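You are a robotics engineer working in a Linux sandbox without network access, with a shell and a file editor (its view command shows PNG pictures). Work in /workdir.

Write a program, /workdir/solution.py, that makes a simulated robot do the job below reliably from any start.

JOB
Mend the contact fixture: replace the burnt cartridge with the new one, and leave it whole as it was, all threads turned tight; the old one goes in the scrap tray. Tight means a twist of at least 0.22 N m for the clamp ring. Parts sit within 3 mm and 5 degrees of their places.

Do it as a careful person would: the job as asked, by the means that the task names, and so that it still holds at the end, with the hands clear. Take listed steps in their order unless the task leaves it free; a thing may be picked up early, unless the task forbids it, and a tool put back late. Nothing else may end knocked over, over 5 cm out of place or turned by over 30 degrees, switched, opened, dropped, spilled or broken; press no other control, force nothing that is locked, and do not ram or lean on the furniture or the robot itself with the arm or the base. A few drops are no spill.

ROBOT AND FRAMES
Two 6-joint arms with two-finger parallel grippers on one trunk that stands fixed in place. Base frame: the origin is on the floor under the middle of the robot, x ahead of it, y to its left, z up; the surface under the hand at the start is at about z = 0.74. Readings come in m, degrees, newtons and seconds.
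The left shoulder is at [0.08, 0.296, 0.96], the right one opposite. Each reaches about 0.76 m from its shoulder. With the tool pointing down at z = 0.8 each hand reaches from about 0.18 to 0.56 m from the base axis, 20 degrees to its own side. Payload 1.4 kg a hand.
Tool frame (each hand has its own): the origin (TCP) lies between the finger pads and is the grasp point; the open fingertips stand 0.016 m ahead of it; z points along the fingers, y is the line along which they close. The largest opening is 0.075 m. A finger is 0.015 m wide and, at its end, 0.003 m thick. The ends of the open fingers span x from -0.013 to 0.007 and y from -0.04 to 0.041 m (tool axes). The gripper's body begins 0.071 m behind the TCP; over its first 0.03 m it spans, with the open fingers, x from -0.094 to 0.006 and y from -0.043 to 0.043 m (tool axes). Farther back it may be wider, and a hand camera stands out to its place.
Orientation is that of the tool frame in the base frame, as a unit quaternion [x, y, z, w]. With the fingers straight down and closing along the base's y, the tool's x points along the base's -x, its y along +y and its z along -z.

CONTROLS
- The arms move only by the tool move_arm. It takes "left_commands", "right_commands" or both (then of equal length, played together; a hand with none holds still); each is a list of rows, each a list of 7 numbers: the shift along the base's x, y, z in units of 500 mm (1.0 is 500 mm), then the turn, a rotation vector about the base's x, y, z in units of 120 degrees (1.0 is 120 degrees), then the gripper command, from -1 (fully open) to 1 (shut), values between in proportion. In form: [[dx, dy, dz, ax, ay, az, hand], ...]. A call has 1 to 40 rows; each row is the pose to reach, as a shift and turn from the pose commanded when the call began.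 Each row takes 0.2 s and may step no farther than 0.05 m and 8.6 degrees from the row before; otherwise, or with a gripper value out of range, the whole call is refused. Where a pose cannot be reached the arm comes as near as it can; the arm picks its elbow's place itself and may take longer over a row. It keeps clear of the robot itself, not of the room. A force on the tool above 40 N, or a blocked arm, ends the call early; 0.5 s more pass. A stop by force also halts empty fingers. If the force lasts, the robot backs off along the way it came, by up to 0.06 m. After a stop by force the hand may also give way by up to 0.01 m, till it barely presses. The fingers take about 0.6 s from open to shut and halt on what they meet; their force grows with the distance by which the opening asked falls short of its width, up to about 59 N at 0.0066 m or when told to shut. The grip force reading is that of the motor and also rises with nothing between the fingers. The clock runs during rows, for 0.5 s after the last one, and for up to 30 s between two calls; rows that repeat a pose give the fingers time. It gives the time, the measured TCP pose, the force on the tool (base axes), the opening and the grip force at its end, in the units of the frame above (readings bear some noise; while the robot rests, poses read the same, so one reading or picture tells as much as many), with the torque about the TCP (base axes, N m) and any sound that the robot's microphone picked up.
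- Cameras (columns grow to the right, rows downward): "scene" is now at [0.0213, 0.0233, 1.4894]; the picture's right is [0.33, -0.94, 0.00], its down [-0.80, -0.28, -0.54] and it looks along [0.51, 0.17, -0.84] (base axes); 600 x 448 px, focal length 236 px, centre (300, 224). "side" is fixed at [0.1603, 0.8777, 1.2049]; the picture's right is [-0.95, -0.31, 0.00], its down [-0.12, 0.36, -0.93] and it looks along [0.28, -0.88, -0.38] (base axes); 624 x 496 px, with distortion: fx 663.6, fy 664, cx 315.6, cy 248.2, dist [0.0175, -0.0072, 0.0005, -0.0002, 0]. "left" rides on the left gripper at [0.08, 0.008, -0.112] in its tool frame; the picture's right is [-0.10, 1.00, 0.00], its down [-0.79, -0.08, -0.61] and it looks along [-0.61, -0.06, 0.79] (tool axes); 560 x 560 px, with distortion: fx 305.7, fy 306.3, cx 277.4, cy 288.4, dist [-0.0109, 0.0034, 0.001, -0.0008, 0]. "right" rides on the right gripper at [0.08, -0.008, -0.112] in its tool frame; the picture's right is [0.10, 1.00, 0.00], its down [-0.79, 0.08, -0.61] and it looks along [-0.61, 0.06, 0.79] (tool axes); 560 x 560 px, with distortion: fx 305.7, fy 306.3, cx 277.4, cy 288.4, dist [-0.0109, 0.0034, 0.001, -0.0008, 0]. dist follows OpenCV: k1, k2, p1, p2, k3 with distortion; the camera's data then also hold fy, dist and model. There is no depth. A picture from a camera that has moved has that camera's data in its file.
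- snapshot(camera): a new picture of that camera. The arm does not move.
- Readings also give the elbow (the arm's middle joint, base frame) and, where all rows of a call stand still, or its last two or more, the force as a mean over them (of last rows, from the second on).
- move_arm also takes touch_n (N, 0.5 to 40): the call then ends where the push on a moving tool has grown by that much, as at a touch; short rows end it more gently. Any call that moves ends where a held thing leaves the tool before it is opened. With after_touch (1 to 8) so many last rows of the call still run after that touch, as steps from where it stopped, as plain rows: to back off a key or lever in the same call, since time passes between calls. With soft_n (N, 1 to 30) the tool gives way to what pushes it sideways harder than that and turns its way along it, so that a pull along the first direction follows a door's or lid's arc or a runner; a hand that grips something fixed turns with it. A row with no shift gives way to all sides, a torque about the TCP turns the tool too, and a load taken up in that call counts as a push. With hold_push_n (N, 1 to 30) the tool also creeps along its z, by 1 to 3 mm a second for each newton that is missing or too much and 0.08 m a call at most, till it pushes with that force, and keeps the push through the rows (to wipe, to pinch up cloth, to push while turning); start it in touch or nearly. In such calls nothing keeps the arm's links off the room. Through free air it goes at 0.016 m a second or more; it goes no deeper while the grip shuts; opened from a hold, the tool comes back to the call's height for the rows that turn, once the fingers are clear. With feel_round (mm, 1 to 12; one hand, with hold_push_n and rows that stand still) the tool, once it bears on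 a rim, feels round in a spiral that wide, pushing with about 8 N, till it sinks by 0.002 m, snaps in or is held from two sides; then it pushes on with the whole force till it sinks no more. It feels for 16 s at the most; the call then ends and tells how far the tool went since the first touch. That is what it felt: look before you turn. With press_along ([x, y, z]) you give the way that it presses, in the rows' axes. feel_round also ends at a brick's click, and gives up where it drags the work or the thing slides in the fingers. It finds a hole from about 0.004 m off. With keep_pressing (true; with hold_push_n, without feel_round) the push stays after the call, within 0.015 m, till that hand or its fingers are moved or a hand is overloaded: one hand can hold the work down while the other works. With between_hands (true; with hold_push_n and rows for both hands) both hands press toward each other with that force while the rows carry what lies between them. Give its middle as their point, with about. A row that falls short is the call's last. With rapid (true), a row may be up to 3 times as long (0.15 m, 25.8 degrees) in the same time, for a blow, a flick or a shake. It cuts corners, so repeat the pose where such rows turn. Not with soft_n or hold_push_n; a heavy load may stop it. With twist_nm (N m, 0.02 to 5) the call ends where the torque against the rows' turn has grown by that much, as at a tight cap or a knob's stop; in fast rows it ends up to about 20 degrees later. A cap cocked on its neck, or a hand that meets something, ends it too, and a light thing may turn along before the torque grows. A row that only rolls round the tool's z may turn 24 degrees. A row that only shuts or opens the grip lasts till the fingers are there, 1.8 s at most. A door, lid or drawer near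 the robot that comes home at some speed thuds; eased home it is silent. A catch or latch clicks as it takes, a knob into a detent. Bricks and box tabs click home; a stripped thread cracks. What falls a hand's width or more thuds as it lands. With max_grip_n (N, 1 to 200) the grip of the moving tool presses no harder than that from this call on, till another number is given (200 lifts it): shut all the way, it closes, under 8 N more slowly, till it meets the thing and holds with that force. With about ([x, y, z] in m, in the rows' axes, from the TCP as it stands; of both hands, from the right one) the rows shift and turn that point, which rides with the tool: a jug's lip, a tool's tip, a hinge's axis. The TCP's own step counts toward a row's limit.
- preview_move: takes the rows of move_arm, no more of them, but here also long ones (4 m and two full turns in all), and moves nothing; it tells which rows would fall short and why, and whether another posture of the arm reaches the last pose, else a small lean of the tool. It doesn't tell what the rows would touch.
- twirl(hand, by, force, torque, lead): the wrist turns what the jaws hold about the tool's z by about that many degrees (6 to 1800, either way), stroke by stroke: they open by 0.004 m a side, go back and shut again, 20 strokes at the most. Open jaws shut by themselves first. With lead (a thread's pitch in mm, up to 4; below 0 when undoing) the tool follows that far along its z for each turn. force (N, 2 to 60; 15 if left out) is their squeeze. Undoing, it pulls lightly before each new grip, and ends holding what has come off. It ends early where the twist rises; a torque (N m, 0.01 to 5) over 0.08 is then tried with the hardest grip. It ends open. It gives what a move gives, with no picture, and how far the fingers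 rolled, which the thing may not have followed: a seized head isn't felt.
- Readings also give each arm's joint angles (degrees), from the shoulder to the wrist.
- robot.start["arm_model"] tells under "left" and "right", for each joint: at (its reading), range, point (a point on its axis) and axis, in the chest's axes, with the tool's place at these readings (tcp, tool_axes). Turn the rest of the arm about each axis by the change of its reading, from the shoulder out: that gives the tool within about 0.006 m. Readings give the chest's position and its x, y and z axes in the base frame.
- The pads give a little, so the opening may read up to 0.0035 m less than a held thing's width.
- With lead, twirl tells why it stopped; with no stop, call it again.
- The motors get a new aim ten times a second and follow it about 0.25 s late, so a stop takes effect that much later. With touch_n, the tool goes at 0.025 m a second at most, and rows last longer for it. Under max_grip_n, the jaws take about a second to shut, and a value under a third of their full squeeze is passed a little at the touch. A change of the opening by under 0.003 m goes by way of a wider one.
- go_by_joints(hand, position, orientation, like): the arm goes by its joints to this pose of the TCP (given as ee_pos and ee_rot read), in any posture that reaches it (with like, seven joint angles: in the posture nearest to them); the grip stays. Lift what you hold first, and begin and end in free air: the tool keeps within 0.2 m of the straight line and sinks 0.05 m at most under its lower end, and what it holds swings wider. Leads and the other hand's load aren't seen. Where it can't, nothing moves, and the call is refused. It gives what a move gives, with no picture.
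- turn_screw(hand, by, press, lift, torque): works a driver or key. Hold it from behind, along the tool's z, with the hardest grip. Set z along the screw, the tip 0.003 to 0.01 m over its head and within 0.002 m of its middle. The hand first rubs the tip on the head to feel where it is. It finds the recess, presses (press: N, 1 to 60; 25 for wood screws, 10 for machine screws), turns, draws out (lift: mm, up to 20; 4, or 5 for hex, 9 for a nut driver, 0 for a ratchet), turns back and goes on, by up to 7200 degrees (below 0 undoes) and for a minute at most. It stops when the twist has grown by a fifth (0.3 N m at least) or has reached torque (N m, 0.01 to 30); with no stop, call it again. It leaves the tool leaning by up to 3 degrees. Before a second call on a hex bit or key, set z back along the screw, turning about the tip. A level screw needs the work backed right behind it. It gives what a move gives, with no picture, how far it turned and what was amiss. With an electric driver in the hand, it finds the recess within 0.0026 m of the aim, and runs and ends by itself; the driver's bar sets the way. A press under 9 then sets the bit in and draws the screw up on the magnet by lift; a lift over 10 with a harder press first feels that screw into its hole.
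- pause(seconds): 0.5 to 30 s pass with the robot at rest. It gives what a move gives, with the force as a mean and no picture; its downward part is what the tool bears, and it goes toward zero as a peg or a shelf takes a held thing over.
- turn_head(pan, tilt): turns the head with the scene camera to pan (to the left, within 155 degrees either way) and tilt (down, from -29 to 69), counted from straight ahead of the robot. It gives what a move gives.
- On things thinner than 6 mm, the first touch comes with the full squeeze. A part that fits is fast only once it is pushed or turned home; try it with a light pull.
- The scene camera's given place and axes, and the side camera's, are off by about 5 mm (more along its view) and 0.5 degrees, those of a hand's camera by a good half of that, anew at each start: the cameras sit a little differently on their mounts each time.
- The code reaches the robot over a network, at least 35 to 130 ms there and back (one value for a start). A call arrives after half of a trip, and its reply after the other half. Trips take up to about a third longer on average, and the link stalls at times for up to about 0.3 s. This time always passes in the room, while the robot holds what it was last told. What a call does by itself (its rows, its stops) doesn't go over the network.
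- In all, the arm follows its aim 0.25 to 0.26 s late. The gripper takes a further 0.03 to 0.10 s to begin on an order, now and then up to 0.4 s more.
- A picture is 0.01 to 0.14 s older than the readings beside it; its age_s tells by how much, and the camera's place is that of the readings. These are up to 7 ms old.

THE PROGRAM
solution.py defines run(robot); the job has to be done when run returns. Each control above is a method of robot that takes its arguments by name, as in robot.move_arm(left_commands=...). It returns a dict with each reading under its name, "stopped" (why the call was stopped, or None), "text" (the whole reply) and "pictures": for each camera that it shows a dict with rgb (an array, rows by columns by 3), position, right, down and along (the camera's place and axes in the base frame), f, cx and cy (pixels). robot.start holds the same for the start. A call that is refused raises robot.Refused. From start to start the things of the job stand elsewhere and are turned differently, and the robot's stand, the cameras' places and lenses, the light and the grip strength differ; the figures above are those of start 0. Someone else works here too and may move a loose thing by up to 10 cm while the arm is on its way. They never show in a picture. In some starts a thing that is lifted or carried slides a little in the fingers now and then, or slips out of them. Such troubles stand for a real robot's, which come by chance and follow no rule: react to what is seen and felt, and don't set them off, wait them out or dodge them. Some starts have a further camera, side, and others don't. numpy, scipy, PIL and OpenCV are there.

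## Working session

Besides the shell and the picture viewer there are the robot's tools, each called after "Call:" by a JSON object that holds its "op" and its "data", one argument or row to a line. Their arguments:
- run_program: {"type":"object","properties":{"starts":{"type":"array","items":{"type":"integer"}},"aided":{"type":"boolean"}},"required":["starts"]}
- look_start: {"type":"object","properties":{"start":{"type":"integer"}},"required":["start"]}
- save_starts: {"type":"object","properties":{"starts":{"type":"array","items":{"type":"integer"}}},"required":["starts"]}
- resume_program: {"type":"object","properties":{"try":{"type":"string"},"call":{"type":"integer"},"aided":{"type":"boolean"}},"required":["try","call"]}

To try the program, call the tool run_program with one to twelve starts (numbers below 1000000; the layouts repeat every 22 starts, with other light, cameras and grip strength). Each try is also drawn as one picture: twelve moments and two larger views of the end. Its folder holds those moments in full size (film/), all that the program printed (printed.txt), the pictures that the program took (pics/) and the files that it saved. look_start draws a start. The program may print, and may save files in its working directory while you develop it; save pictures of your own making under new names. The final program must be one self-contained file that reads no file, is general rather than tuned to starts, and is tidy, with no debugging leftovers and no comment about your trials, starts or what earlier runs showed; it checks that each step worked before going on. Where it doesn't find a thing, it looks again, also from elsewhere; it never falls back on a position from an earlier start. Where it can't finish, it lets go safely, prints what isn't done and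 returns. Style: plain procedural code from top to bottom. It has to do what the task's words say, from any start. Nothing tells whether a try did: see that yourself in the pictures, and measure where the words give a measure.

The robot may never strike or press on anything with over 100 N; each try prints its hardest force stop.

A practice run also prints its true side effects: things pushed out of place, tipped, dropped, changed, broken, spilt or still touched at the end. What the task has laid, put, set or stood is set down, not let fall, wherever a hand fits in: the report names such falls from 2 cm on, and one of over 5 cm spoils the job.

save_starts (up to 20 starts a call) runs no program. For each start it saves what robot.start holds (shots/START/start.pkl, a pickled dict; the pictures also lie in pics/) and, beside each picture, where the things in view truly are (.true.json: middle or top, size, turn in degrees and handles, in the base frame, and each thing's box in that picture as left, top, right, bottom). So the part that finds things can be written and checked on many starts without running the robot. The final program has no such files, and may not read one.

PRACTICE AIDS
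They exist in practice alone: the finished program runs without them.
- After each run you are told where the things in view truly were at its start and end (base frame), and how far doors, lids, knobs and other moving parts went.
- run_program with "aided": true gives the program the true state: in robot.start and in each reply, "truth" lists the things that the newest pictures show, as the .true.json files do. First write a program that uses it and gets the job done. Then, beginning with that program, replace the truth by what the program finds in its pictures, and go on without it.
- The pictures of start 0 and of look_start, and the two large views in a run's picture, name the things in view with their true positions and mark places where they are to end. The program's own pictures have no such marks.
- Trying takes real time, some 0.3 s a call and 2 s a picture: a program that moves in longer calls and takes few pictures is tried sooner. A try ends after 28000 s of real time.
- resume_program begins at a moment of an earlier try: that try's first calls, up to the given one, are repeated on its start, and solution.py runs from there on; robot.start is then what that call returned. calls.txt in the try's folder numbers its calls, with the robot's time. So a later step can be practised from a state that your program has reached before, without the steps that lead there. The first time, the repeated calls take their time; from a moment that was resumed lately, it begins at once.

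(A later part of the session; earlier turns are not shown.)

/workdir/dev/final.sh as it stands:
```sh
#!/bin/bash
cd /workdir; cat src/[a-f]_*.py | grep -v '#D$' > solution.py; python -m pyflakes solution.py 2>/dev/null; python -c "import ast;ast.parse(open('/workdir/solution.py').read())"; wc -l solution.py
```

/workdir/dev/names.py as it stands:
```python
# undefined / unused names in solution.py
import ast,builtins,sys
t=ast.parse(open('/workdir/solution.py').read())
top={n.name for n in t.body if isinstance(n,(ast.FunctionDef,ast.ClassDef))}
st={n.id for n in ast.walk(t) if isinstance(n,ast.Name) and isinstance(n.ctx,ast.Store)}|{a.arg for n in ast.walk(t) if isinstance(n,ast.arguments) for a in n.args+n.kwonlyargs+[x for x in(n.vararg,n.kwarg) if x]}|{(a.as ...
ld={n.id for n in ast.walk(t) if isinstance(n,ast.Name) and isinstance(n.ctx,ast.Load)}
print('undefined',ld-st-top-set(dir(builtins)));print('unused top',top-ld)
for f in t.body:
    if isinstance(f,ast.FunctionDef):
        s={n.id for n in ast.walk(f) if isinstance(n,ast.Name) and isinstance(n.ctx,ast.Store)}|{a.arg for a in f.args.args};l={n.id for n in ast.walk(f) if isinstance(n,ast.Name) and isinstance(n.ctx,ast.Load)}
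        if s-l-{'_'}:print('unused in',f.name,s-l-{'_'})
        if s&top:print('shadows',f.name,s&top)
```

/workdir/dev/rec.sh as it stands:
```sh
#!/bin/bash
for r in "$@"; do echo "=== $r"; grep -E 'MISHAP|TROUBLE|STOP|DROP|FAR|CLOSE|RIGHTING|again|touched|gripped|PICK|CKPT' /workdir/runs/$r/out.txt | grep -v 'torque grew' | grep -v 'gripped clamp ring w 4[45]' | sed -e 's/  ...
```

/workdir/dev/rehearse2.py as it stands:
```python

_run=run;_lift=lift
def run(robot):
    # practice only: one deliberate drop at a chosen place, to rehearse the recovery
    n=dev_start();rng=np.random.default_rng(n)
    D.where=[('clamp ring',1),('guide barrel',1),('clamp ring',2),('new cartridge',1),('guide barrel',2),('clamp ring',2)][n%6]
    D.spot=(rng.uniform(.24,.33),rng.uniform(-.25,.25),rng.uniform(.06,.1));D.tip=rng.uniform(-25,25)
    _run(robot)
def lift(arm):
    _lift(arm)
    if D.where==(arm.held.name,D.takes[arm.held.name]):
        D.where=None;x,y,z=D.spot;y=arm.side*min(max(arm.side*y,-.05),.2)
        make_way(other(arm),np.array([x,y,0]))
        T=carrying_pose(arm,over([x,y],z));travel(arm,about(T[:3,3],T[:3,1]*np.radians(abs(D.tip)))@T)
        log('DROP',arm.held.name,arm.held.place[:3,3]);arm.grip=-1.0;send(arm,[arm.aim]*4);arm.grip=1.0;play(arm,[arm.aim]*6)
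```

Call:
{"op": "run_program", "data": {
  "starts": [600,601,602,603,604,605,606,607,608,609,610,611],
  "aided": true
}}

```text
start 600: the program ran to its end; ended at 728 s after 433 calls; force stops 0; side effects: none; picture: runs/029_start600/film.png
truly, at the start (base frame, m): new cartridge middle [0.486, -0.207, 0.76], turned 35.0 degrees; guide barrel middle [0.48, 0.05, 0.814], turned -90.0 degrees; clamp ring middle [0.48, 0.05, 0.79], turned -90.0 degrees; scrap tray top [0.49, 0.25, 0.744], turned -90.0 degrees; scrap tray middle [0.49, 0.25, 0.754], turned -90.0 degrees; spares holder middle [0.49, -0.13, 0.749], turned -90.0 degrees
truly, at the end (base frame, m): new cartridge middle [0.48, 0.05, 0.794], turned 65.0 degrees; guide barrel middle [0.48, 0.05, 0.814], turned -90.0 degrees; clamp ring middle [0.48, 0.05, 0.79], turned -76.0 degrees; burnt cartridge middle [0.501, 0.248, 0.764], turned -46.0 degrees; scrap tray top [0.49, 0.25, 0.744], turned -90.0 degrees; scrap tray middle [0.49, 0.25, 0.754], turned -90.0 degrees; spares holder middle [0.49, -0.13, 0.749], turned -90.0 degrees
Mishap: the clamp ring slipped out of the fingers.
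Mishap: the fingers missed the burnt cartridge.
The fixture is mended.

start 601: the program ran to its end; ended at 755 s after 426 calls; force stops 0; side effects: none; picture: runs/029_start601/film.png
truly, at the start (base frame, m): new cartridge middle [0.513, -0.186, 0.76], turned 58.0 degrees; guide barrel middle [0.48, -0.1, 0.814], turned -90.0 degrees; clamp ring middle [0.48, -0.1, 0.79], turned -90.0 degrees; scrap tray top [0.49, 0.1, 0.744], turned -90.0 degrees; spares holder middle [0.49, -0.28, 0.749], turned -90.0 degrees; scrap tray middle [0.49, 0.1, 0.754], turned -90.0 degrees
truly, at the end (base frame, m): new cartridge middle [0.48, -0.1, 0.794], turned 69.0 degrees; guide barrel middle [0.48, -0.1, 0.814], turned -18.0 degrees; clamp ring middle [0.48, -0.1, 0.79], turned -50.0 degrees; burnt cartridge middle [0.503, 0.089, 0.764], turned -71.0 degrees; scrap tray top [0.49, 0.1, 0.744], turned -90.0 degrees; spares holder middle [0.49, -0.28, 0.749], turned -90.0 degrees; scrap tray middle [0.49, 0.1, 0.754], turned -90.0 degrees
Mishap: the guide barrel slipped out of the fingers.
The fixture is mended.

start 602: the program ran to its end; ended at 716 s after 433 calls; force stops 0; side effects: none; picture: runs/029_start602/film.png
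truly, at the start (base frame, m): new cartridge middle [0.583, -0.069, 0.76], turned 110.0 degrees; guide barrel middle [0.48, 0.05, 0.814], turned -90.0 degrees; clamp ring middle [0.48, 0.05, 0.79], turned -90.0 degrees; scrap tray top [0.49, 0.25, 0.744], turned -90.0 degrees; scrap tray middle [0.49, 0.25, 0.754], turned -90.0 degrees; spares holder middle [0.49, -0.13, 0.749], turned -90.0 degrees
truly, at the end (base frame, m): new cartridge middle [0.48, 0.05, 0.794], turned 125.0 degrees; guide barrel middle [0.48, 0.05, 0.814], turned -90.0 degrees; clamp ring middle [0.48, 0.05, 0.79], turned -86.0 degrees; burnt cartridge middle [0.497, 0.25, 0.764], turned -66.0 degrees; scrap tray top [0.49, 0.25, 0.744], turned -90.0 degrees; scrap tray middle [0.49, 0.25, 0.754], turned -90.0 degrees; spares holder middle [0.49, -0.13, 0.749], turned -90.0 degrees
Mishap: the clamp ring slipped out of the fingers.
The fixture is mended.

start 603: the program ran to its end; ended at 732 s after 443 calls; force stops 0; side effects: none; picture: runs/029_start603/film.png
truly, at the start (base frame, m): new cartridge middle [0.401, -0.005, 0.76], turned -138.0 degrees; guide barrel middle [0.48, 0.1, 0.814], turned -90.0 degrees; clamp ring middle [0.48, 0.1, 0.79], turned -90.0 degrees; scrap tray top [0.49, 0.3, 0.744], turned -90.0 degrees; scrap tray middle [0.49, 0.3, 0.754], turned -90.0 degrees; spares holder middle [0.49, -0.08, 0.749], turned -90.0 degrees
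truly, at the end (base frame, m): new cartridge middle [0.48, 0.1, 0.794], turned -135.0 degrees; guide barrel middle [0.48, 0.1, 0.814], turned -69.0 degrees; clamp ring middle [0.48, 0.1, 0.79], turned -166.0 degrees; burnt cartridge middle [0.499, 0.302, 0.764], turned -64.0 degrees; scrap tray top [0.49, 0.3, 0.744], turned -90.0 degrees; scrap tray middle [0.49, 0.3, 0.754], turned -90.0 degrees; spares holder middle [0.49, -0.08, 0.749], turned -90.0 degrees
Mishap: the new cartridge slipped out of the fingers.
The fixture is mended.

start 604: the program ran to its end; ended at 678 s after 395 calls; force stops 0; side effects: none; picture: runs/029_start604/film.png
truly, at the start (base frame, m): new cartridge middle [0.555, -0.269, 0.76], turned -21.0 degrees; guide barrel middle [0.48, -0.1, 0.814], turned -90.0 degrees; clamp ring middle [0.48, -0.1, 0.79], turned -90.0 degrees; scrap tray top [0.49, 0.1, 0.744], turned -90.0 degrees; spares holder middle [0.49, -0.28, 0.749], turned -90.0 degrees; scrap tray middle [0.49, 0.1, 0.754], turned -90.0 degrees
truly, at the end (base frame, m): new cartridge middle [0.48, -0.1, 0.794], turned -4.0 degrees; guide barrel middle [0.48, -0.099, 0.814], turned -101.0 degrees; clamp ring middle [0.48, -0.1, 0.79], turned -48.0 degrees; burnt cartridge middle [0.508, 0.089, 0.764], turned -71.0 degrees; scrap tray top [0.49, 0.1, 0.744], turned -90.0 degrees; spares holder middle [0.49, -0.28, 0.749], turned -90.0 degrees; scrap tray middle [0.49, 0.1, 0.754], turned -90.0 degrees
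Mishap: the guide barrel slipped out of the fingers.
The fixture is mended.

start 605: the program ran to its end; ended at 692 s after 415 calls; force stops 0; side effects: none; picture: runs/029_start605/film.png
truly, at the start (base frame, m): new cartridge middle [0.564, -0.057, 0.76], turned -134.0 degrees; guide barrel middle [0.48, -0.05, 0.814], turned -90.0 degrees; clamp ring middle [0.48, -0.05, 0.79], turned -90.0 degrees; scrap tray top [0.49, 0.15, 0.744], turned -90.0 degrees; scrap tray middle [0.49, 0.15, 0.754], turned -90.0 degrees; spares holder middle [0.49, -0.23, 0.749], turned -90.0 degrees
truly, at the end (base frame, m): new cartridge middle [0.48, -0.05, 0.794], turned -129.0 degrees; guide barrel middle [0.48, -0.05, 0.814], turned -90.0 degrees; clamp ring middle [0.48, -0.05, 0.79], turned -20.0 degrees; burnt cartridge middle [0.5, 0.145, 0.764], turned -75.0 degrees; scrap tray top [0.49, 0.15, 0.744], turned -90.0 degrees; spares holder middle [0.49, -0.23, 0.749], turned -90.0 degrees; scrap tray middle [0.49, 0.15, 0.754], turned -90.0 degrees
Mishap: the clamp ring slipped out of the fingers.
The fixture is mended.

start 606: the program ran to its end; ended at 595 s after 348 calls; force stops 0; side effects: none; picture: runs/029_start606/film.png
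truly, at the start (base frame, m): new cartridge middle [0.422, -0.235, 0.76], turned -35.0 degrees; guide barrel middle [0.48, 0.05, 0.814], turned -90.0 degrees; clamp ring middle [0.48, 0.05, 0.79], turned -90.0 degrees; scrap tray top [0.49, 0.25, 0.744], turned -90.0 degrees; spares holder middle [0.49, -0.13, 0.749], turned -90.0 degrees; scrap tray middle [0.49, 0.25, 0.754], turned -90.0 degrees
truly, at the end (base frame, m): new cartridge middle [0.48, 0.05, 0.794], turned -6.0 degrees; guide barrel middle [0.48, 0.05, 0.814], turned -90.0 degrees; clamp ring middle [0.48, 0.05, 0.79], turned -104.0 degrees; burnt cartridge middle [0.498, 0.248, 0.764], turned -66.0 degrees; scrap tray top [0.49, 0.25, 0.744], turned -90.0 degrees; scrap tray middle [0.49, 0.25, 0.754], turned -90.0 degrees; spares holder middle [0.49, -0.13, 0.749], turned -90.0 degrees
Mishap: the clamp ring slipped out of the fingers.
The fixture is mended.

start 607: the program ran to its end; ended at 760 s after 444 calls; force stops 0; side effects: none; picture: runs/029_start607/film.png
truly, at the start (base frame, m): new cartridge middle [0.413, -0.131, 0.76], turned 7.0 degrees; guide barrel middle [0.48, -0.1, 0.814], turned -90.0 degrees; clamp ring middle [0.48, -0.1, 0.79], turned -90.0 degrees; scrap tray top [0.49, 0.1, 0.744], turned -90.0 degrees; scrap tray middle [0.49, 0.1, 0.754], turned -90.0 degrees; spares holder middle [0.49, -0.28, 0.749], turned -90.0 degrees
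truly, at the end (base frame, m): new cartridge middle [0.48, -0.1, 0.794], turned 7.0 degrees; guide barrel middle [0.48, -0.1, 0.814], turned -166.0 degrees; clamp ring middle [0.48, -0.1, 0.79], turned -49.0 degrees; burnt cartridge middle [0.505, 0.092, 0.764], turned -72.0 degrees; scrap tray top [0.49, 0.1, 0.744], turned -90.0 degrees; spares holder middle [0.49, -0.28, 0.749], turned -90.0 degrees; scrap tray middle [0.49, 0.1, 0.754], turned -90.0 degrees
Mishap: the guide barrel slipped out of the fingers.
The fixture is mended.

start 608: the program ran to its end; ended at 679 s after 394 calls; force stops 0; side effects: none; picture: runs/029_start608/film.png
truly, at the start (base frame, m): new cartridge middle [0.43, -0.296, 0.76], turned 57.0 degrees; guide barrel middle [0.48, -0.05, 0.814], turned -90.0 degrees; clamp ring middle [0.48, -0.05, 0.79], turned -90.0 degrees; scrap tray top [0.49, 0.15, 0.744], turned -90.0 degrees; spares holder middle [0.49, -0.23, 0.749], turned -90.0 degrees; scrap tray middle [0.49, 0.15, 0.754], turned -90.0 degrees
truly, at the end (base frame, m): new cartridge middle [0.48, -0.05, 0.794], turned 88.0 degrees; guide barrel middle [0.48, -0.05, 0.814], turned -90.0 degrees; clamp ring middle [0.48, -0.05, 0.79], turned -66.0 degrees; burnt cartridge middle [0.501, 0.143, 0.764], turned -69.0 degrees; scrap tray top [0.49, 0.15, 0.744], turned -90.0 degrees; spares holder middle [0.49, -0.23, 0.749], turned -90.0 degrees; scrap tray middle [0.49, 0.15, 0.754], turned -90.0 degrees
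Mishap: the clamp ring slipped out of the fingers.
The fixture is mended.

start 609: the program ran to its end; ended at 840 s after 502 calls; force stops 0; side effects: none; picture: runs/029_start609/film.png
truly, at the start (base frame, m): new cartridge middle [0.421, -0.118, 0.76], turned -136.0 degrees; guide barrel middle [0.48, 0.0, 0.814], turned -90.0 degrees; clamp ring middle [0.48, 0.0, 0.79], turned -90.0 degrees; scrap tray top [0.49, 0.2, 0.744], turned -90.0 degrees; scrap tray middle [0.49, 0.2, 0.754], turned -90.0 degrees; spares holder middle [0.49, -0.18, 0.749], turned -90.0 degrees
truly, at the end (base frame, m): new cartridge middle [0.48, 0.0, 0.794], turned -173.0 degrees; guide barrel middle [0.48, 0.0, 0.814], turned -90.0 degrees; clamp ring middle [0.48, 0.0, 0.79], turned -170.0 degrees; burnt cartridge middle [0.497, 0.198, 0.764], turned -67.0 degrees; scrap tray top [0.49, 0.2, 0.744], turned -90.0 degrees; scrap tray middle [0.49, 0.2, 0.754], turned -90.0 degrees; spares holder middle [0.49, -0.18, 0.749], turned -90.0 degrees
Mishap: the new cartridge slipped out of the fingers.
Mishap: the new cartridge slipped out of the fingers.
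The fixture is mended.

start 610: the program ran to its end; ended at 705 s after 422 calls; force stops 0; side effects: none; picture: runs/029_start610/film.png
truly, at the start (base frame, m): new cartridge middle [0.422, -0.268, 0.76], turned -174.0 degrees; guide barrel middle [0.48, -0.05, 0.814], turned -90.0 degrees; clamp ring middle [0.48, -0.05, 0.79], turned -90.0 degrees; scrap tray top [0.49, 0.15, 0.744], turned -90.0 degrees; spares holder middle [0.49, -0.23, 0.749], turned -90.0 degrees; scrap tray middle [0.49, 0.15, 0.754], turned -90.0 degrees
truly, at the end (base frame, m): new cartridge middle [0.48, -0.05, 0.794], turned -146.0 degrees; guide barrel middle [0.48, -0.05, 0.814], turned -139.0 degrees; clamp ring middle [0.48, -0.05, 0.79], turned -50.0 degrees; burnt cartridge middle [0.502, 0.144, 0.764], turned -70.0 degrees; scrap tray top [0.49, 0.15, 0.744], turned -90.0 degrees; spares holder middle [0.49, -0.23, 0.749], turned -90.0 degrees; scrap tray middle [0.49, 0.15, 0.754], turned -90.0 degrees
Mishap: the guide barrel slipped out of the fingers.
The fixture is mended.

start 611: the program ran to its end; ended at 724 s after 420 calls; force stops 0; side effects: none; picture: runs/029_start611/film.png
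truly, at the start (base frame, m): new cartridge middle [0.314, -0.003, 0.76], turned 128.0 degrees; guide barrel middle [0.48, 0.05, 0.814], turned -90.0 degrees; clamp ring middle [0.48, 0.05, 0.79], turned -90.0 degrees; scrap tray top [0.49, 0.25, 0.744], turned -90.0 degrees; spares holder middle [0.49, -0.13, 0.749], turned -90.0 degrees; scrap tray middle [0.49, 0.25, 0.754], turned -90.0 degrees
truly, at the end (base frame, m): new cartridge middle [0.48, 0.05, 0.794], turned 148.0 degrees; guide barrel middle [0.48, 0.05, 0.814], turned -90.0 degrees; clamp ring middle [0.48, 0.05, 0.79], turned -61.0 degrees; burnt cartridge middle [0.498, 0.249, 0.764], turned -65.0 degrees; scrap tray top [0.49, 0.25, 0.744], turned -90.0 degrees; scrap tray middle [0.49, 0.25, 0.754], turned -90.0 degrees; spares holder middle [0.49, -0.13, 0.749], turned -90.0 degrees
Mishap: the clamp ring slipped out of the fingers.
The fixture is mended.
```

```bash
cd /workdir; grep -B16 -A1 'missed the burnt' runs/029_start600/out.txt | cut -c1-190; H=16 W=170 dev/rec.sh 029_start600 | tail -9; grep -h 'TEXT' runs/029_*/out.txt | grep -v thud | cut -c1-200 | head; grep -h twists runs/029_*/out.txt | sed 's/.*, \([0-9.]*, [0-9.]*\]\).*/\1/' | cut -c1-30 | tr '\n' ' '
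```

```text
[341s c200]    spot guide barrel 0.22 [-37.2 157.2   0. ] err [ 69.2 111.4   0. ] tilt 0.1/0 chg [ 64.7 115.9  -0.1  -0.1  -0.4   2. ]
[341s c200]    spot guide barrel 0.16 [-18.4 141.2   0. ] err [87.4 94.6  0. ] tilt 0.2/0 chg [83.5 99.8 -0.1  0.2 -0.4  2. ]
[341s c200]    spot guide barrel 1.0 [-102.5   43.4   -0.1] err [-0.  -0.  -0.1] tilt 0.4/0 chg [-0.6  2.1 -0.2 -0.3 -0.6  2. ]
[341s c200]    spot guide barrel 1.0 [-102.5   43.4   -0.1] err [-0.  -0.  -0.1] tilt 0.4/0 chg [-0.6  2.1 -0.2 -0.3 -0.6  2. ]
[341s c200] CKPT 200 200
[341s c200] PICK burnt cartridge left 0 22
[345s c204] look left k40 156 0.99 [-1.  -3.4  0.8 -0.   0.  -0.1]
[350s c207] look left k41 129 0.85 [ 0.8  0.9 -0.6  0.2  0.1  0.1]
[350s c207]    reach [-0.6  2.  -2.3  0.4  0.4  0.1] w 44.5 g 0.1 F [0.2, 0.0, 0.0] T [-0.02, 0.0, 0.0] off [-1.4  1.2 -1.7  0.2  0.3  0. ]
[353s c209] look left k42 127 0.84 [-0.   2.3  1.2 -0.3 -0.   0.1]
[353s c209]    reach [ 1.2  2.2  3.8 -0.2 -0.  -0.1] w 44.5 g 0.1 F [-1.0, 0.2, 1.1] T [0.0, 0.02, 0.02] off [ 0.1  0.5  1.7  0.1  0.1 -0.1]
[356s c211] look left k43 129 0.85 [ 0.1 -0.7 -0.6 -0.1  0.1 -0.1]
[356s c211]    reach [-0.1  0.  -2.6  0.1  0.3 -0.1] w 44.5 g 0.0 F [-1.3, 0.7, -0.3] T [-0.04, 0.02, -0.03] off [-0.8  1.1 -1.2  0.2  0.3 -0. ]
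[359s c213] look left k44 129 0.84 [-0.3 -0.8  0.3  0.  -0.  -0.1]
[359s c213]    reach [-1.2 -0.5 -3.   0.   0.2 -0.2] w 44.5 g 0.1 F [-3.1, 1.1, -0.7] T [-0.06, -0.05, -0.01] off [-1.9  0.9 -3.5  0.1  0.4 -0.1]
[361s c214] gripped burnt cartridge w 32.5 g 41.5 F [0.7, -0.3, 0.0] T [0.14, -0.05, 0.05] off [-1.   1.5 -3.2  0.3 -0.   0.1]
[361s c214] MISHAP the fingers missed the burnt cartridge
[372s c222] look left k45 155 0.95 [-0.1  0.   1.2 -0.1 -0.3  0.2]
[276s c152] touched [-0.1 0.6 -1. 0.3 0.1 0. ] w 59.0 g 0.0
[305s c173] CLOSE clamp ring 0.84 mid [-119. -58. 8.] tilt 0 top->0 err [ 0. -1. -1.] true tilt 0
[305s c173] CKPT 173 173
[305s c173] PICK guide barrel left 0 22
[321s c181] gripped guide barrel w 23.4 g 40.3
[341s c200] CKPT 200 200
[341s c200] PICK burnt cartridge left 0 22
[361s c214] gripped burnt cartridge w 32.5 g 41.5
[361s c214] MISHAP the fingers missed the burnt cartridge
0.4, 0.55] 0.45, 0.5] 0.06, 0.51] 0.44, 0.51] 0.06, 0.53] 0.29, 0.68] 0.07, 0.58] 0.42, 0.53] 0.44, 0.51] 0.42, 0.51] 0.5, 0.6] 0.46, 0.5] 
```

```bash
cd /workdir; dev/final.sh; python dev/names.py; awk 'length>138{print FNR": "$0}' solution.py; grep -nE 'dev_|ckpt|\bD\.|open\(|#' solution.py | grep -v '^[0-9]*:# ---' | head; grep -niE 'fallen' solution.py | cut -c1-170; cp solution.py old1/final_030.py; md5sum solution.py
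```

```text
1640 solution.py
undefined set()
unused top {'run'}
770:# ---------------------------------------------------------------- finding a part that has fallen
997:    """The grips that a hand can take on a fallen part: a cost, the heading, the lean, the pose, and the width to span."""
1016:    """The hand, pose and width of the grip that gets a fallen part nearest to standing; the attitude and swing to put it down in.
1191:    """Whether a part has fallen over, or stands too near the robot for an ordinary grip."""
1519:    """Brings the open fingers round a fallen part. Where they have to get near the bench, they feel for it."""
1568:    """Frees the hands, finds what has been lost and stands up what has fallen."""
2719cec1f864db1ae75022f281212b42  solution.py
```

Call:
{"op": "run_program", "data": {
  "starts": [700,701,702,703,704,705,706,707,708,709,710,711]
}}

```text
start 700: the program ran to its end; ended at 605 s after 352 calls; force stops 0; side effects: none; picture: runs/030_start700/film.png
truly, at the start (base frame, m): new cartridge middle [0.408, 0.035, 0.76], turned -65.0 degrees; guide barrel middle [0.53, 0.1, 0.814], turned -90.0 degrees; clamp ring middle [0.53, 0.1, 0.79], turned -90.0 degrees; scrap tray top [0.54, 0.3, 0.744], turned -90.0 degrees; scrap tray middle [0.54, 0.3, 0.754], turned -90.0 degrees; spares holder middle [0.54, -0.08, 0.749], turned -90.0 degrees
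truly, at the end (base frame, m): new cartridge middle [0.53, 0.1, 0.794], turned -49.0 degrees; guide barrel middle [0.53, 0.1, 0.814], turned -90.0 degrees; clamp ring middle [0.53, 0.1, 0.79], turned -52.0 degrees; burnt cartridge middle [0.546, 0.299, 0.764], turned -67.0 degrees; scrap tray top [0.54, 0.3, 0.744], turned -90.0 degrees; scrap tray middle [0.54, 0.3, 0.754], turned -90.0 degrees; spares holder middle [0.54, -0.08, 0.749], turned -90.0 degrees
The fixture is mended.

start 701: the program ran to its end; ended at 636 s after 354 calls; force stops 0; side effects: none; picture: runs/030_start701/film.png
truly, at the start (base frame, m): new cartridge middle [0.561, 0.001, 0.76], turned -132.0 degrees; guide barrel middle [0.48, -0.1, 0.814], turned -90.0 degrees; clamp ring middle [0.48, -0.1, 0.79], turned -90.0 degrees; scrap tray top [0.49, 0.1, 0.744], turned -90.0 degrees; scrap tray middle [0.49, 0.1, 0.754], turned -90.0 degrees; spares holder middle [0.49, -0.28, 0.749], turned -90.0 degrees
truly, at the end (base frame, m): new cartridge middle [0.48, -0.1, 0.794], turned -144.0 degrees; guide barrel middle [0.48, -0.1, 0.814], turned -90.0 degrees; clamp ring middle [0.48, -0.1, 0.79], turned -52.0 degrees; burnt cartridge middle [0.506, 0.091, 0.764], turned -71.0 degrees; scrap tray top [0.49, 0.1, 0.744], turned -90.0 degrees; spares holder middle [0.49, -0.28, 0.749], turned -90.0 degrees; scrap tray middle [0.49, 0.1, 0.754], turned -90.0 degrees
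The fixture is mended.

start 702: the program ran to its end; ended at 601 s after 339 calls; force stops 0; side effects: none; picture: runs/030_start702/film.png
truly, at the start (base frame, m): new cartridge middle [0.555, -0.221, 0.76], turned -119.0 degrees; guide barrel middle [0.48, -0.05, 0.814], turned -90.0 degrees; clamp ring middle [0.48, -0.05, 0.79], turned -90.0 degrees; scrap tray top [0.49, 0.15, 0.744], turned -90.0 degrees; scrap tray middle [0.49, 0.15, 0.754], turned -90.0 degrees; spares holder middle [0.49, -0.23, 0.749], turned -90.0 degrees
truly, at the end (base frame, m): new cartridge middle [0.48, -0.05, 0.794], turned -96.0 degrees; guide barrel middle [0.48, -0.05, 0.814], turned -88.0 degrees; clamp ring middle [0.48, -0.05, 0.79], turned -167.0 degrees; burnt cartridge middle [0.501, 0.146, 0.764], turned -69.0 degrees; scrap tray top [0.49, 0.15, 0.744], turned -90.0 degrees; spares holder middle [0.49, -0.23, 0.749], turned -90.0 degrees; scrap tray middle [0.49, 0.15, 0.754], turned -90.0 degrees
The fixture is mended.

start 703: the program ran to its end; ended at 607 s after 339 calls; force stops 0; side effects: none; picture: runs/030_start703/film.png
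truly, at the start (base frame, m): new cartridge middle [0.553, 0.168, 0.76], turned 175.0 degrees; guide barrel middle [0.48, 0.1, 0.814], turned -90.0 degrees; clamp ring middle [0.48, 0.1, 0.79], turned -90.0 degrees; scrap tray top [0.49, 0.3, 0.744], turned -90.0 degrees; scrap tray middle [0.49, 0.3, 0.754], turned -90.0 degrees; spares holder middle [0.49, -0.08, 0.749], turned -90.0 degrees
truly, at the end (base frame, m): new cartridge middle [0.48, 0.1, 0.794], turned 165.0 degrees; guide barrel middle [0.48, 0.1, 0.814], turned -90.0 degrees; clamp ring middle [0.48, 0.1, 0.79], turned -50.0 degrees; burnt cartridge middle [0.499, 0.301, 0.764], turned -64.0 degrees; scrap tray top [0.49, 0.3, 0.744], turned -90.0 degrees; scrap tray middle [0.49, 0.3, 0.754], turned -90.0 degrees; spares holder middle [0.49, -0.08, 0.749], turned -90.0 degrees
The fixture is mended.

start 704: the program ran to its end; ended at 600 s after 349 calls; force stops 0; side effects: none; picture: runs/030_start704/film.png
truly, at the start (base frame, m): new cartridge middle [0.384, 0.128, 0.76], turned -145.0 degrees; guide barrel middle [0.48, 0.1, 0.814], turned -90.0 degrees; clamp ring middle [0.48, 0.1, 0.79], turned -90.0 degrees; scrap tray top [0.49, 0.3, 0.744], turned -90.0 degrees; spares holder middle [0.49, -0.08, 0.749], turned -90.0 degrees; scrap tray middle [0.49, 0.3, 0.754], turned -90.0 degrees
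truly, at the end (base frame, m): new cartridge middle [0.48, 0.1, 0.794], turned -140.0 degrees; guide barrel middle [0.48, 0.1, 0.814], turned -95.0 degrees; clamp ring middle [0.48, 0.1, 0.79], turned -55.0 degrees; burnt cartridge middle [0.497, 0.301, 0.764], turned -64.0 degrees; scrap tray top [0.49, 0.3, 0.744], turned -90.0 degrees; scrap tray middle [0.49, 0.3, 0.754], turned -90.0 degrees; spares holder middle [0.49, -0.08, 0.749], turned -90.0 degrees
The fixture is mended.

start 705: the program ran to its end; ended at 562 s after 331 calls; force stops 0; side effects: none; picture: runs/030_start705/film.png
truly, at the start (base frame, m): new cartridge middle [0.541, -0.167, 0.76], turned 122.0 degrees; guide barrel middle [0.48, -0.05, 0.814], turned -90.0 degrees; clamp ring middle [0.48, -0.05, 0.79], turned -90.0 degrees; scrap tray top [0.49, 0.15, 0.744], turned -90.0 degrees; scrap tray middle [0.49, 0.15, 0.754], turned -90.0 degrees; spares holder middle [0.49, -0.23, 0.749], turned -90.0 degrees
truly, at the end (base frame, m): new cartridge middle [0.48, -0.049, 0.794], turned 136.0 degrees; guide barrel middle [0.48, -0.05, 0.814], turned -90.0 degrees; clamp ring middle [0.48, -0.05, 0.79], turned -168.0 degrees; burnt cartridge middle [0.504, 0.142, 0.764], turned -71.0 degrees; scrap tray top [0.49, 0.15, 0.744], turned -90.0 degrees; spares holder middle [0.49, -0.23, 0.749], turned -90.0 degrees; scrap tray middle [0.49, 0.15, 0.754], turned -90.0 degrees
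The fixture is mended.

start 706: the program ran to its end; ended at 584 s after 332 calls; force stops 0; side effects: none; picture: runs/030_start706/film.png
truly, at the start (base frame, m): new cartridge middle [0.388, -0.041, 0.76], turned -151.0 degrees; guide barrel middle [0.48, 0.0, 0.814], turned -90.0 degrees; clamp ring middle [0.48, 0.0, 0.79], turned -90.0 degrees; scrap tray top [0.49, 0.2, 0.744], turned -90.0 degrees; spares holder middle [0.49, -0.18, 0.749], turned -90.0 degrees; scrap tray middle [0.49, 0.2, 0.754], turned -90.0 degrees
truly, at the end (base frame, m): new cartridge middle [0.48, 0.0, 0.794], turned -154.0 degrees; guide barrel middle [0.48, 0.0, 0.814], turned -90.0 degrees; clamp ring middle [0.48, 0.0, 0.79], turned -165.0 degrees; burnt cartridge middle [0.501, 0.195, 0.764], turned -69.0 degrees; scrap tray top [0.49, 0.2, 0.744], turned -90.0 degrees; spares holder middle [0.49, -0.18, 0.749], turned -90.0 degrees; scrap tray middle [0.49, 0.2, 0.754], turned -90.0 degrees
The fixture is mended.

start 707: the program ran to its end; ended at 592 s after 339 calls; force stops 0; side effects: none; picture: runs/030_start707/film.png
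truly, at the start (base frame, m): new cartridge middle [0.391, -0.169, 0.76], turned -97.0 degrees; guide barrel middle [0.48, -0.05, 0.814], turned -90.0 degrees; clamp ring middle [0.48, -0.05, 0.79], turned -90.0 degrees; scrap tray top [0.49, 0.15, 0.744], turned -90.0 degrees; spares holder middle [0.49, -0.23, 0.749], turned -90.0 degrees; scrap tray middle [0.49, 0.15, 0.754], turned -90.0 degrees
truly, at the end (base frame, m): new cartridge middle [0.48, -0.05, 0.794], turned -89.0 degrees; guide barrel middle [0.48, -0.049, 0.814], turned -90.0 degrees; clamp ring middle [0.48, -0.05, 0.79], turned -48.0 degrees; burnt cartridge middle [0.505, 0.141, 0.764], turned -70.0 degrees; scrap tray top [0.49, 0.15, 0.744], turned -90.0 degrees; spares holder middle [0.49, -0.23, 0.749], turned -90.0 degrees; scrap tray middle [0.49, 0.15, 0.754], turned -90.0 degrees
The fixture is mended.

start 708: the program ran to its end; ended at 603 s after 347 calls; force stops 0; side effects: none; picture: runs/030_start708/film.png
truly, at the start (base frame, m): new cartridge middle [0.321, 0.039, 0.76], turned -157.0 degrees; guide barrel middle [0.48, 0.1, 0.814], turned -90.0 degrees; clamp ring middle [0.48, 0.1, 0.79], turned -90.0 degrees; scrap tray top [0.49, 0.3, 0.744], turned -90.0 degrees; scrap tray middle [0.49, 0.3, 0.754], turned -90.0 degrees; spares holder middle [0.49, -0.08, 0.749], turned -90.0 degrees
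truly, at the end (base frame, m): new cartridge middle [0.48, 0.1, 0.794], turned -138.0 degrees; guide barrel middle [0.48, 0.1, 0.814], turned -89.0 degrees; clamp ring middle [0.48, 0.1, 0.79], turned -49.0 degrees; burnt cartridge middle [0.498, 0.302, 0.764], turned -65.0 degrees; scrap tray top [0.49, 0.3, 0.744], turned -90.0 degrees; scrap tray middle [0.49, 0.3, 0.754], turned -90.0 degrees; spares holder middle [0.49, -0.08, 0.749], turned -90.0 degrees
The fixture is mended.

start 709: the program ran to its end; ended at 661 s after 370 calls; force stops 0; side effects: none; picture: runs/030_start709/film.png
truly, at the start (base frame, m): new cartridge middle [0.488, -0.011, 0.76], turned -139.0 degrees; guide barrel middle [0.48, -0.1, 0.814], turned -90.0 degrees; clamp ring middle [0.48, -0.1, 0.79], turned -90.0 degrees; scrap tray top [0.49, 0.1, 0.744], turned -90.0 degrees; scrap tray middle [0.49, 0.1, 0.754], turned -90.0 degrees; spares holder middle [0.49, -0.28, 0.749], turned -90.0 degrees; leaflet middle [0.698, -0.09, 0.873], turned -97.0 degrees
truly, at the end (base frame, m): new cartridge middle [0.48, -0.1, 0.794], turned -148.0 degrees; guide barrel middle [0.48, -0.1, 0.814], turned -90.0 degrees; clamp ring middle [0.48, -0.1, 0.79], turned -166.0 degrees; burnt cartridge middle [0.505, 0.09, 0.764], turned -72.0 degrees; scrap tray top [0.49, 0.1, 0.744], turned -90.0 degrees; spares holder middle [0.49, -0.28, 0.749], turned -90.0 degrees; scrap tray middle [0.49, 0.1, 0.754], turned -90.0 degrees
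Mishap: the guide barrel is not where it was.
The fixture is mended.

start 710: the program ran to its end; ended at 597 s after 339 calls; force stops 0; side effects: none; picture: runs/030_start710/film.png
truly, at the start (base frame, m): new cartridge middle [0.486, -0.207, 0.76], turned 35.0 degrees; guide barrel middle [0.48, 0.05, 0.814], turned -90.0 degrees; clamp ring middle [0.48, 0.05, 0.79], turned -90.0 degrees; scrap tray top [0.49, 0.25, 0.744], turned -90.0 degrees; scrap tray middle [0.49, 0.25, 0.754], turned -90.0 degrees; spares holder middle [0.49, -0.13, 0.749], turned -90.0 degrees
truly, at the end (base frame, m): new cartridge middle [0.48, 0.05, 0.794], turned 65.0 degrees; guide barrel middle [0.48, 0.05, 0.814], turned -88.0 degrees; clamp ring middle [0.48, 0.05, 0.79], turned -46.0 degrees; burnt cartridge middle [0.496, 0.249, 0.764], turned -66.0 degrees; scrap tray top [0.49, 0.25, 0.744], turned -90.0 degrees; scrap tray middle [0.49, 0.25, 0.754], turned -90.0 degrees; spares holder middle [0.49, -0.13, 0.749], turned -90.0 degrees
The fixture is mended.

start 711: the program ran to its end; ended at 627 s after 345 calls; force stops 0; side effects: none; picture: runs/030_start711/film.png
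truly, at the start (base frame, m): new cartridge middle [0.513, -0.186, 0.76], turned 58.0 degrees; guide barrel middle [0.48, -0.1, 0.814], turned -90.0 degrees; clamp ring middle [0.48, -0.1, 0.79], turned -90.0 degrees; scrap tray top [0.49, 0.1, 0.744], turned -90.0 degrees; scrap tray middle [0.49, 0.1, 0.754], turned -90.0 degrees; spares holder middle [0.49, -0.28, 0.749], turned -90.0 degrees
truly, at the end (base frame, m): new cartridge middle [0.48, -0.1, 0.794], turned 68.0 degrees; guide barrel middle [0.48, -0.1, 0.814], turned -90.0 degrees; clamp ring middle [0.48, -0.1, 0.79], turned -53.0 degrees; burnt cartridge middle [0.51, 0.089, 0.764], turned -71.0 degrees; scrap tray top [0.49, 0.1, 0.744], turned -90.0 degrees; spares holder middle [0.49, -0.28, 0.749], turned -90.0 degrees; scrap tray middle [0.49, 0.1, 0.754], turned -90.0 degrees
The fixture is mended.
```

```bash
cd /workdir; md5sum solution.py
```

```text
2719cec1f864db1ae75022f281212b42  solution.py
```

Call:
{"op": "run_program", "data": {
  "starts": [712,713,714,715,716,717,718,719,720,721,722,723]
}}

```text
start 712: the program ran to its end; ended at 586 s after 330 calls; force stops 0; side effects: none; picture: runs/031_start712/film.png
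truly, at the start (base frame, m): new cartridge middle [0.583, -0.069, 0.76], turned 110.0 degrees; guide barrel middle [0.48, 0.05, 0.814], turned -90.0 degrees; clamp ring middle [0.48, 0.05, 0.79], turned -90.0 degrees; scrap tray top [0.49, 0.25, 0.744], turned -90.0 degrees; spares holder middle [0.49, -0.13, 0.749], turned -90.0 degrees; scrap tray middle [0.49, 0.25, 0.754], turned -90.0 degrees
truly, at the end (base frame, m): new cartridge middle [0.48, 0.05, 0.794], turned 125.0 degrees; guide barrel middle [0.48, 0.05, 0.814], turned -89.0 degrees; clamp ring middle [0.48, 0.05, 0.79], turned -174.0 degrees; burnt cartridge middle [0.497, 0.249, 0.764], turned -67.0 degrees; scrap tray top [0.49, 0.25, 0.744], turned -90.0 degrees; scrap tray middle [0.49, 0.25, 0.754], turned -90.0 degrees; spares holder middle [0.49, -0.13, 0.749], turned -90.0 degrees
The fixture is mended.

start 713: the program ran to its end; ended at 624 s after 353 calls; force stops 0; side effects: none; picture: runs/031_start713/film.png
truly, at the start (base frame, m): new cartridge middle [0.401, -0.005, 0.76], turned -138.0 degrees; guide barrel middle [0.48, 0.1, 0.814], turned -90.0 degrees; clamp ring middle [0.48, 0.1, 0.79], turned -90.0 degrees; scrap tray top [0.49, 0.3, 0.744], turned -90.0 degrees; scrap tray middle [0.49, 0.3, 0.754], turned -90.0 degrees; spares holder middle [0.49, -0.08, 0.749], turned -90.0 degrees
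truly, at the end (base frame, m): new cartridge middle [0.48, 0.1, 0.794], turned -118.0 degrees; guide barrel middle [0.48, 0.1, 0.814], turned -86.0 degrees; clamp ring middle [0.48, 0.1, 0.79], turned 69.0 degrees; burnt cartridge middle [0.497, 0.301, 0.764], turned -64.0 degrees; scrap tray top [0.49, 0.3, 0.744], turned -90.0 degrees; scrap tray middle [0.49, 0.3, 0.754], turned -90.0 degrees; spares holder middle [0.49, -0.08, 0.749], turned -90.0 degrees
The fixture is mended.

start 714: the program ran to its end; ended at 608 s after 358 calls; force stops 0; side effects: none; picture: runs/031_start714/film.png
truly, at the start (base frame, m): new cartridge middle [0.555, -0.269, 0.76], turned -21.0 degrees; guide barrel middle [0.48, -0.1, 0.814], turned -90.0 degrees; clamp ring middle [0.48, -0.1, 0.79], turned -90.0 degrees; scrap tray top [0.49, 0.1, 0.744], turned -90.0 degrees; spares holder middle [0.49, -0.28, 0.749], turned -90.0 degrees; scrap tray middle [0.49, 0.1, 0.754], turned -90.0 degrees
truly, at the end (base frame, m): new cartridge middle [0.48, -0.1, 0.794], turned 2.0 degrees; guide barrel middle [0.48, -0.1, 0.814], turned -78.0 degrees; clamp ring middle [0.48, -0.1, 0.79], turned -49.0 degrees; burnt cartridge middle [0.504, 0.091, 0.764], turned -70.0 degrees; scrap tray top [0.49, 0.1, 0.744], turned -90.0 degrees; spares holder middle [0.49, -0.28, 0.749], turned -90.0 degrees; scrap tray middle [0.49, 0.1, 0.754], turned -90.0 degrees
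Mishap: the guide barrel has been moved.
The fixture is mended.

start 715: the program ran to its end; ended at 600 s after 352 calls; force stops 0; side effects: none; picture: runs/031_start715/film.png
truly, at the start (base frame, m): new cartridge middle [0.564, -0.057, 0.76], turned -134.0 degrees; guide barrel middle [0.48, -0.05, 0.814], turned -90.0 degrees; clamp ring middle [0.48, -0.05, 0.79], turned -90.0 degrees; scrap tray top [0.49, 0.15, 0.744], turned -90.0 degrees; spares holder middle [0.49, -0.23, 0.749], turned -90.0 degrees; scrap tray middle [0.49, 0.15, 0.754], turned -90.0 degrees
truly, at the end (base frame, m): new cartridge middle [0.48, -0.05, 0.794], turned -129.0 degrees; guide barrel middle [0.48, -0.05, 0.814], turned -90.0 degrees; clamp ring middle [0.48, -0.05, 0.79], turned -53.0 degrees; burnt cartridge middle [0.501, 0.146, 0.764], turned -68.0 degrees; scrap tray top [0.49, 0.15, 0.744], turned -90.0 degrees; spares holder middle [0.49, -0.23, 0.749], turned -90.0 degrees; scrap tray middle [0.49, 0.15, 0.754], turned -90.0 degrees
The fixture is mended.

start 716: the program ran to its end; ended at 584 s after 334 calls; force stops 0; side effects: none; picture: runs/031_start716/film.png
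truly, at the start (base frame, m): new cartridge middle [0.422, -0.235, 0.76], turned -35.0 degrees; guide barrel middle [0.48, 0.05, 0.814], turned -90.0 degrees; clamp ring middle [0.48, 0.05, 0.79], turned -90.0 degrees; scrap tray top [0.49, 0.25, 0.744], turned -90.0 degrees; scrap tray middle [0.49, 0.25, 0.754], turned -90.0 degrees; spares holder middle [0.49, -0.13, 0.749], turned -90.0 degrees
truly, at the end (base frame, m): new cartridge middle [0.48, 0.05, 0.794], turned -6.0 degrees; guide barrel middle [0.48, 0.05, 0.814], turned -89.0 degrees; clamp ring middle [0.48, 0.05, 0.79], turned -46.0 degrees; burnt cartridge middle [0.497, 0.25, 0.764], turned -65.0 degrees; scrap tray top [0.49, 0.25, 0.744], turned -90.0 degrees; scrap tray middle [0.49, 0.25, 0.754], turned -90.0 degrees; spares holder middle [0.49, -0.13, 0.749], turned -90.0 degrees
The fixture is mended.

start 717: the program ran to its end; ended at 609 s after 352 calls; force stops 0; side effects: none; picture: runs/031_start717/film.png
truly, at the start (base frame, m): new cartridge middle [0.413, -0.131, 0.76], turned 7.0 degrees; guide barrel middle [0.48, -0.1, 0.814], turned -90.0 degrees; clamp ring middle [0.48, -0.1, 0.79], turned -90.0 degrees; scrap tray top [0.49, 0.1, 0.744], turned -90.0 degrees; spares holder middle [0.49, -0.28, 0.749], turned -90.0 degrees; scrap tray middle [0.49, 0.1, 0.754], turned -90.0 degrees; leaflet middle [0.725, -0.166, 0.873], turned -91.0 degrees
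truly, at the end (base frame, m): new cartridge middle [0.48, -0.1, 0.794], turned 7.0 degrees; guide barrel middle [0.48, -0.1, 0.814], turned -90.0 degrees; clamp ring middle [0.48, -0.1, 0.79], turned -52.0 degrees; burnt cartridge middle [0.51, 0.089, 0.764], turned -71.0 degrees; scrap tray top [0.49, 0.1, 0.744], turned -90.0 degrees; spares holder middle [0.49, -0.28, 0.749], turned -90.0 degrees; scrap tray middle [0.49, 0.1, 0.754], turned -90.0 degrees
The fixture is mended.

start 718: the program ran to its end; ended at 580 s after 342 calls; force stops 0; side effects: none; picture: runs/031_start718/film.png
truly, at the start (base frame, m): new cartridge middle [0.43, -0.297, 0.76], turned 57.0 degrees; guide barrel middle [0.48, -0.05, 0.814], turned -90.0 degrees; clamp ring middle [0.48, -0.05, 0.79], turned -90.0 degrees; scrap tray top [0.49, 0.15, 0.744], turned -90.0 degrees; spares holder middle [0.49, -0.23, 0.749], turned -90.0 degrees; scrap tray middle [0.49, 0.15, 0.754], turned -90.0 degrees
truly, at the end (base frame, m): new cartridge middle [0.48, -0.05, 0.794], turned 89.0 degrees; guide barrel middle [0.48, -0.05, 0.814], turned -90.0 degrees; clamp ring middle [0.48, -0.05, 0.79], turned -48.0 degrees; burnt cartridge middle [0.5, 0.145, 0.764], turned -70.0 degrees; scrap tray top [0.49, 0.15, 0.744], turned -90.0 degrees; spares holder middle [0.49, -0.23, 0.749], turned -90.0 degrees; scrap tray middle [0.49, 0.15, 0.754], turned -90.0 degrees
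The fixture is mended.

start 719: the program ran to its end; ended at 614 s after 346 calls; force stops 0; side effects: none; picture: runs/031_start719/film.png
truly, at the start (base frame, m): new cartridge middle [0.421, -0.118, 0.76], turned -136.0 degrees; guide barrel middle [0.48, 0.0, 0.814], turned -90.0 degrees; clamp ring middle [0.48, 0.0, 0.79], turned -90.0 degrees; scrap tray top [0.49, 0.2, 0.744], turned -90.0 degrees; spares holder middle [0.49, -0.18, 0.749], turned -90.0 degrees; scrap tray middle [0.49, 0.2, 0.754], turned -90.0 degrees
truly, at the end (base frame, m): new cartridge middle [0.48, 0.0, 0.794], turned -129.0 degrees; guide barrel middle [0.48, 0.0, 0.814], turned -90.0 degrees; clamp ring middle [0.48, 0.0, 0.79], turned -38.0 degrees; burnt cartridge middle [0.497, 0.195, 0.764], turned -68.0 degrees; scrap tray top [0.49, 0.2, 0.744], turned -90.0 degrees; scrap tray middle [0.49, 0.2, 0.754], turned -90.0 degrees; spares holder middle [0.49, -0.18, 0.749], turned -90.0 degrees
The fixture is mended.

start 720: the program ran to its end; ended at 565 s after 334 calls; force stops 0; side effects: none; picture: runs/031_start720/film.png
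truly, at the start (base frame, m): new cartridge middle [0.422, -0.268, 0.76], turned -173.0 degrees; guide barrel middle [0.48, -0.05, 0.814], turned -90.0 degrees; clamp ring middle [0.48, -0.05, 0.79], turned -90.0 degrees; scrap tray top [0.49, 0.15, 0.744], turned -90.0 degrees; spares holder middle [0.49, -0.23, 0.749], turned -90.0 degrees; scrap tray middle [0.49, 0.15, 0.754], turned -90.0 degrees
truly, at the end (base frame, m): new cartridge middle [0.48, -0.05, 0.794], turned -147.0 degrees; guide barrel middle [0.48, -0.05, 0.814], turned -90.0 degrees; clamp ring middle [0.48, -0.05, 0.79], turned -168.0 degrees; burnt cartridge middle [0.502, 0.145, 0.764], turned -70.0 degrees; scrap tray top [0.49, 0.15, 0.744], turned -90.0 degrees; spares holder middle [0.49, -0.23, 0.749], turned -90.0 degrees; scrap tray middle [0.49, 0.15, 0.754], turned -90.0 degrees
The fixture is mended.

start 721: the program ran to its end; ended at 580 s after 339 calls; force stops 0; side effects: none; picture: runs/031_start721/film.png
truly, at the start (base frame, m): new cartridge middle [0.314, -0.003, 0.76], turned 128.0 degrees; guide barrel middle [0.48, 0.05, 0.814], turned -90.0 degrees; clamp ring middle [0.48, 0.05, 0.79], turned -90.0 degrees; scrap tray top [0.49, 0.25, 0.744], turned -90.0 degrees; spares holder middle [0.49, -0.13, 0.749], turned -90.0 degrees; scrap tray middle [0.49, 0.25, 0.754], turned -90.0 degrees
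truly, at the end (base frame, m): new cartridge middle [0.48, 0.05, 0.794], turned 148.0 degrees; guide barrel middle [0.48, 0.05, 0.814], turned -90.0 degrees; clamp ring middle [0.48, 0.05, 0.79], turned 179.0 degrees; burnt cartridge middle [0.496, 0.251, 0.764], turned -65.0 degrees; scrap tray top [0.49, 0.25, 0.744], turned -90.0 degrees; scrap tray middle [0.49, 0.25, 0.754], turned -90.0 degrees; spares holder middle [0.49, -0.13, 0.749], turned -90.0 degrees
Mishap: the clamp ring has been moved.
The fixture is mended.

start 722: the program ran to its end; ended at 591 s after 342 calls; force stops 0; side effects: none; picture: runs/031_start722/film.png
truly, at the start (base frame, m): new cartridge middle [0.408, 0.035, 0.76], turned -65.0 degrees; guide barrel middle [0.53, 0.1, 0.814], turned -90.0 degrees; clamp ring middle [0.53, 0.1, 0.79], turned -90.0 degrees; scrap tray top [0.54, 0.3, 0.744], turned -90.0 degrees; spares holder middle [0.54, -0.08, 0.749], turned -90.0 degrees; scrap tray middle [0.54, 0.3, 0.754], turned -90.0 degrees
truly, at the end (base frame, m): new cartridge middle [0.53, 0.1, 0.794], turned -51.0 degrees; guide barrel middle [0.53, 0.1, 0.814], turned -90.0 degrees; clamp ring middle [0.53, 0.1, 0.79], turned -49.0 degrees; burnt cartridge middle [0.546, 0.3, 0.764], turned -67.0 degrees; scrap tray top [0.54, 0.3, 0.744], turned -90.0 degrees; scrap tray middle [0.54, 0.3, 0.754], turned -90.0 degrees; spares holder middle [0.54, -0.08, 0.749], turned -90.0 degrees
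The fixture is mended.

start 723: the program ran to its end; ended at 871 s after 500 calls; force stops 0; side effects: none; picture: runs/031_start723/film.png
truly, at the start (base frame, m): new cartridge middle [0.561, 0.0, 0.76], turned -132.0 degrees; guide barrel middle [0.48, -0.1, 0.814], turned -90.0 degrees; clamp ring middle [0.48, -0.1, 0.79], turned -90.0 degrees; scrap tray top [0.49, 0.1, 0.744], turned -90.0 degrees; spares holder middle [0.49, -0.28, 0.749], turned -90.0 degrees; scrap tray middle [0.49, 0.1, 0.754], turned -90.0 degrees
truly, at the end (base frame, m): new cartridge middle [0.48, -0.1, 0.794], turned -144.0 degrees; guide barrel middle [0.48, -0.1, 0.814], turned -138.0 degrees; clamp ring middle [0.48, -0.1, 0.79], turned -52.0 degrees; burnt cartridge middle [0.506, 0.091, 0.764], turned -71.0 degrees; scrap tray top [0.49, 0.1, 0.744], turned -90.0 degrees; spares holder middle [0.49, -0.28, 0.749], turned -90.0 degrees; scrap tray middle [0.49, 0.1, 0.754], turned -90.0 degrees
Mishap: the guide barrel slipped out of the fingers.
Mishap: the guide barrel is not to be seen.
The fixture is mended.
```

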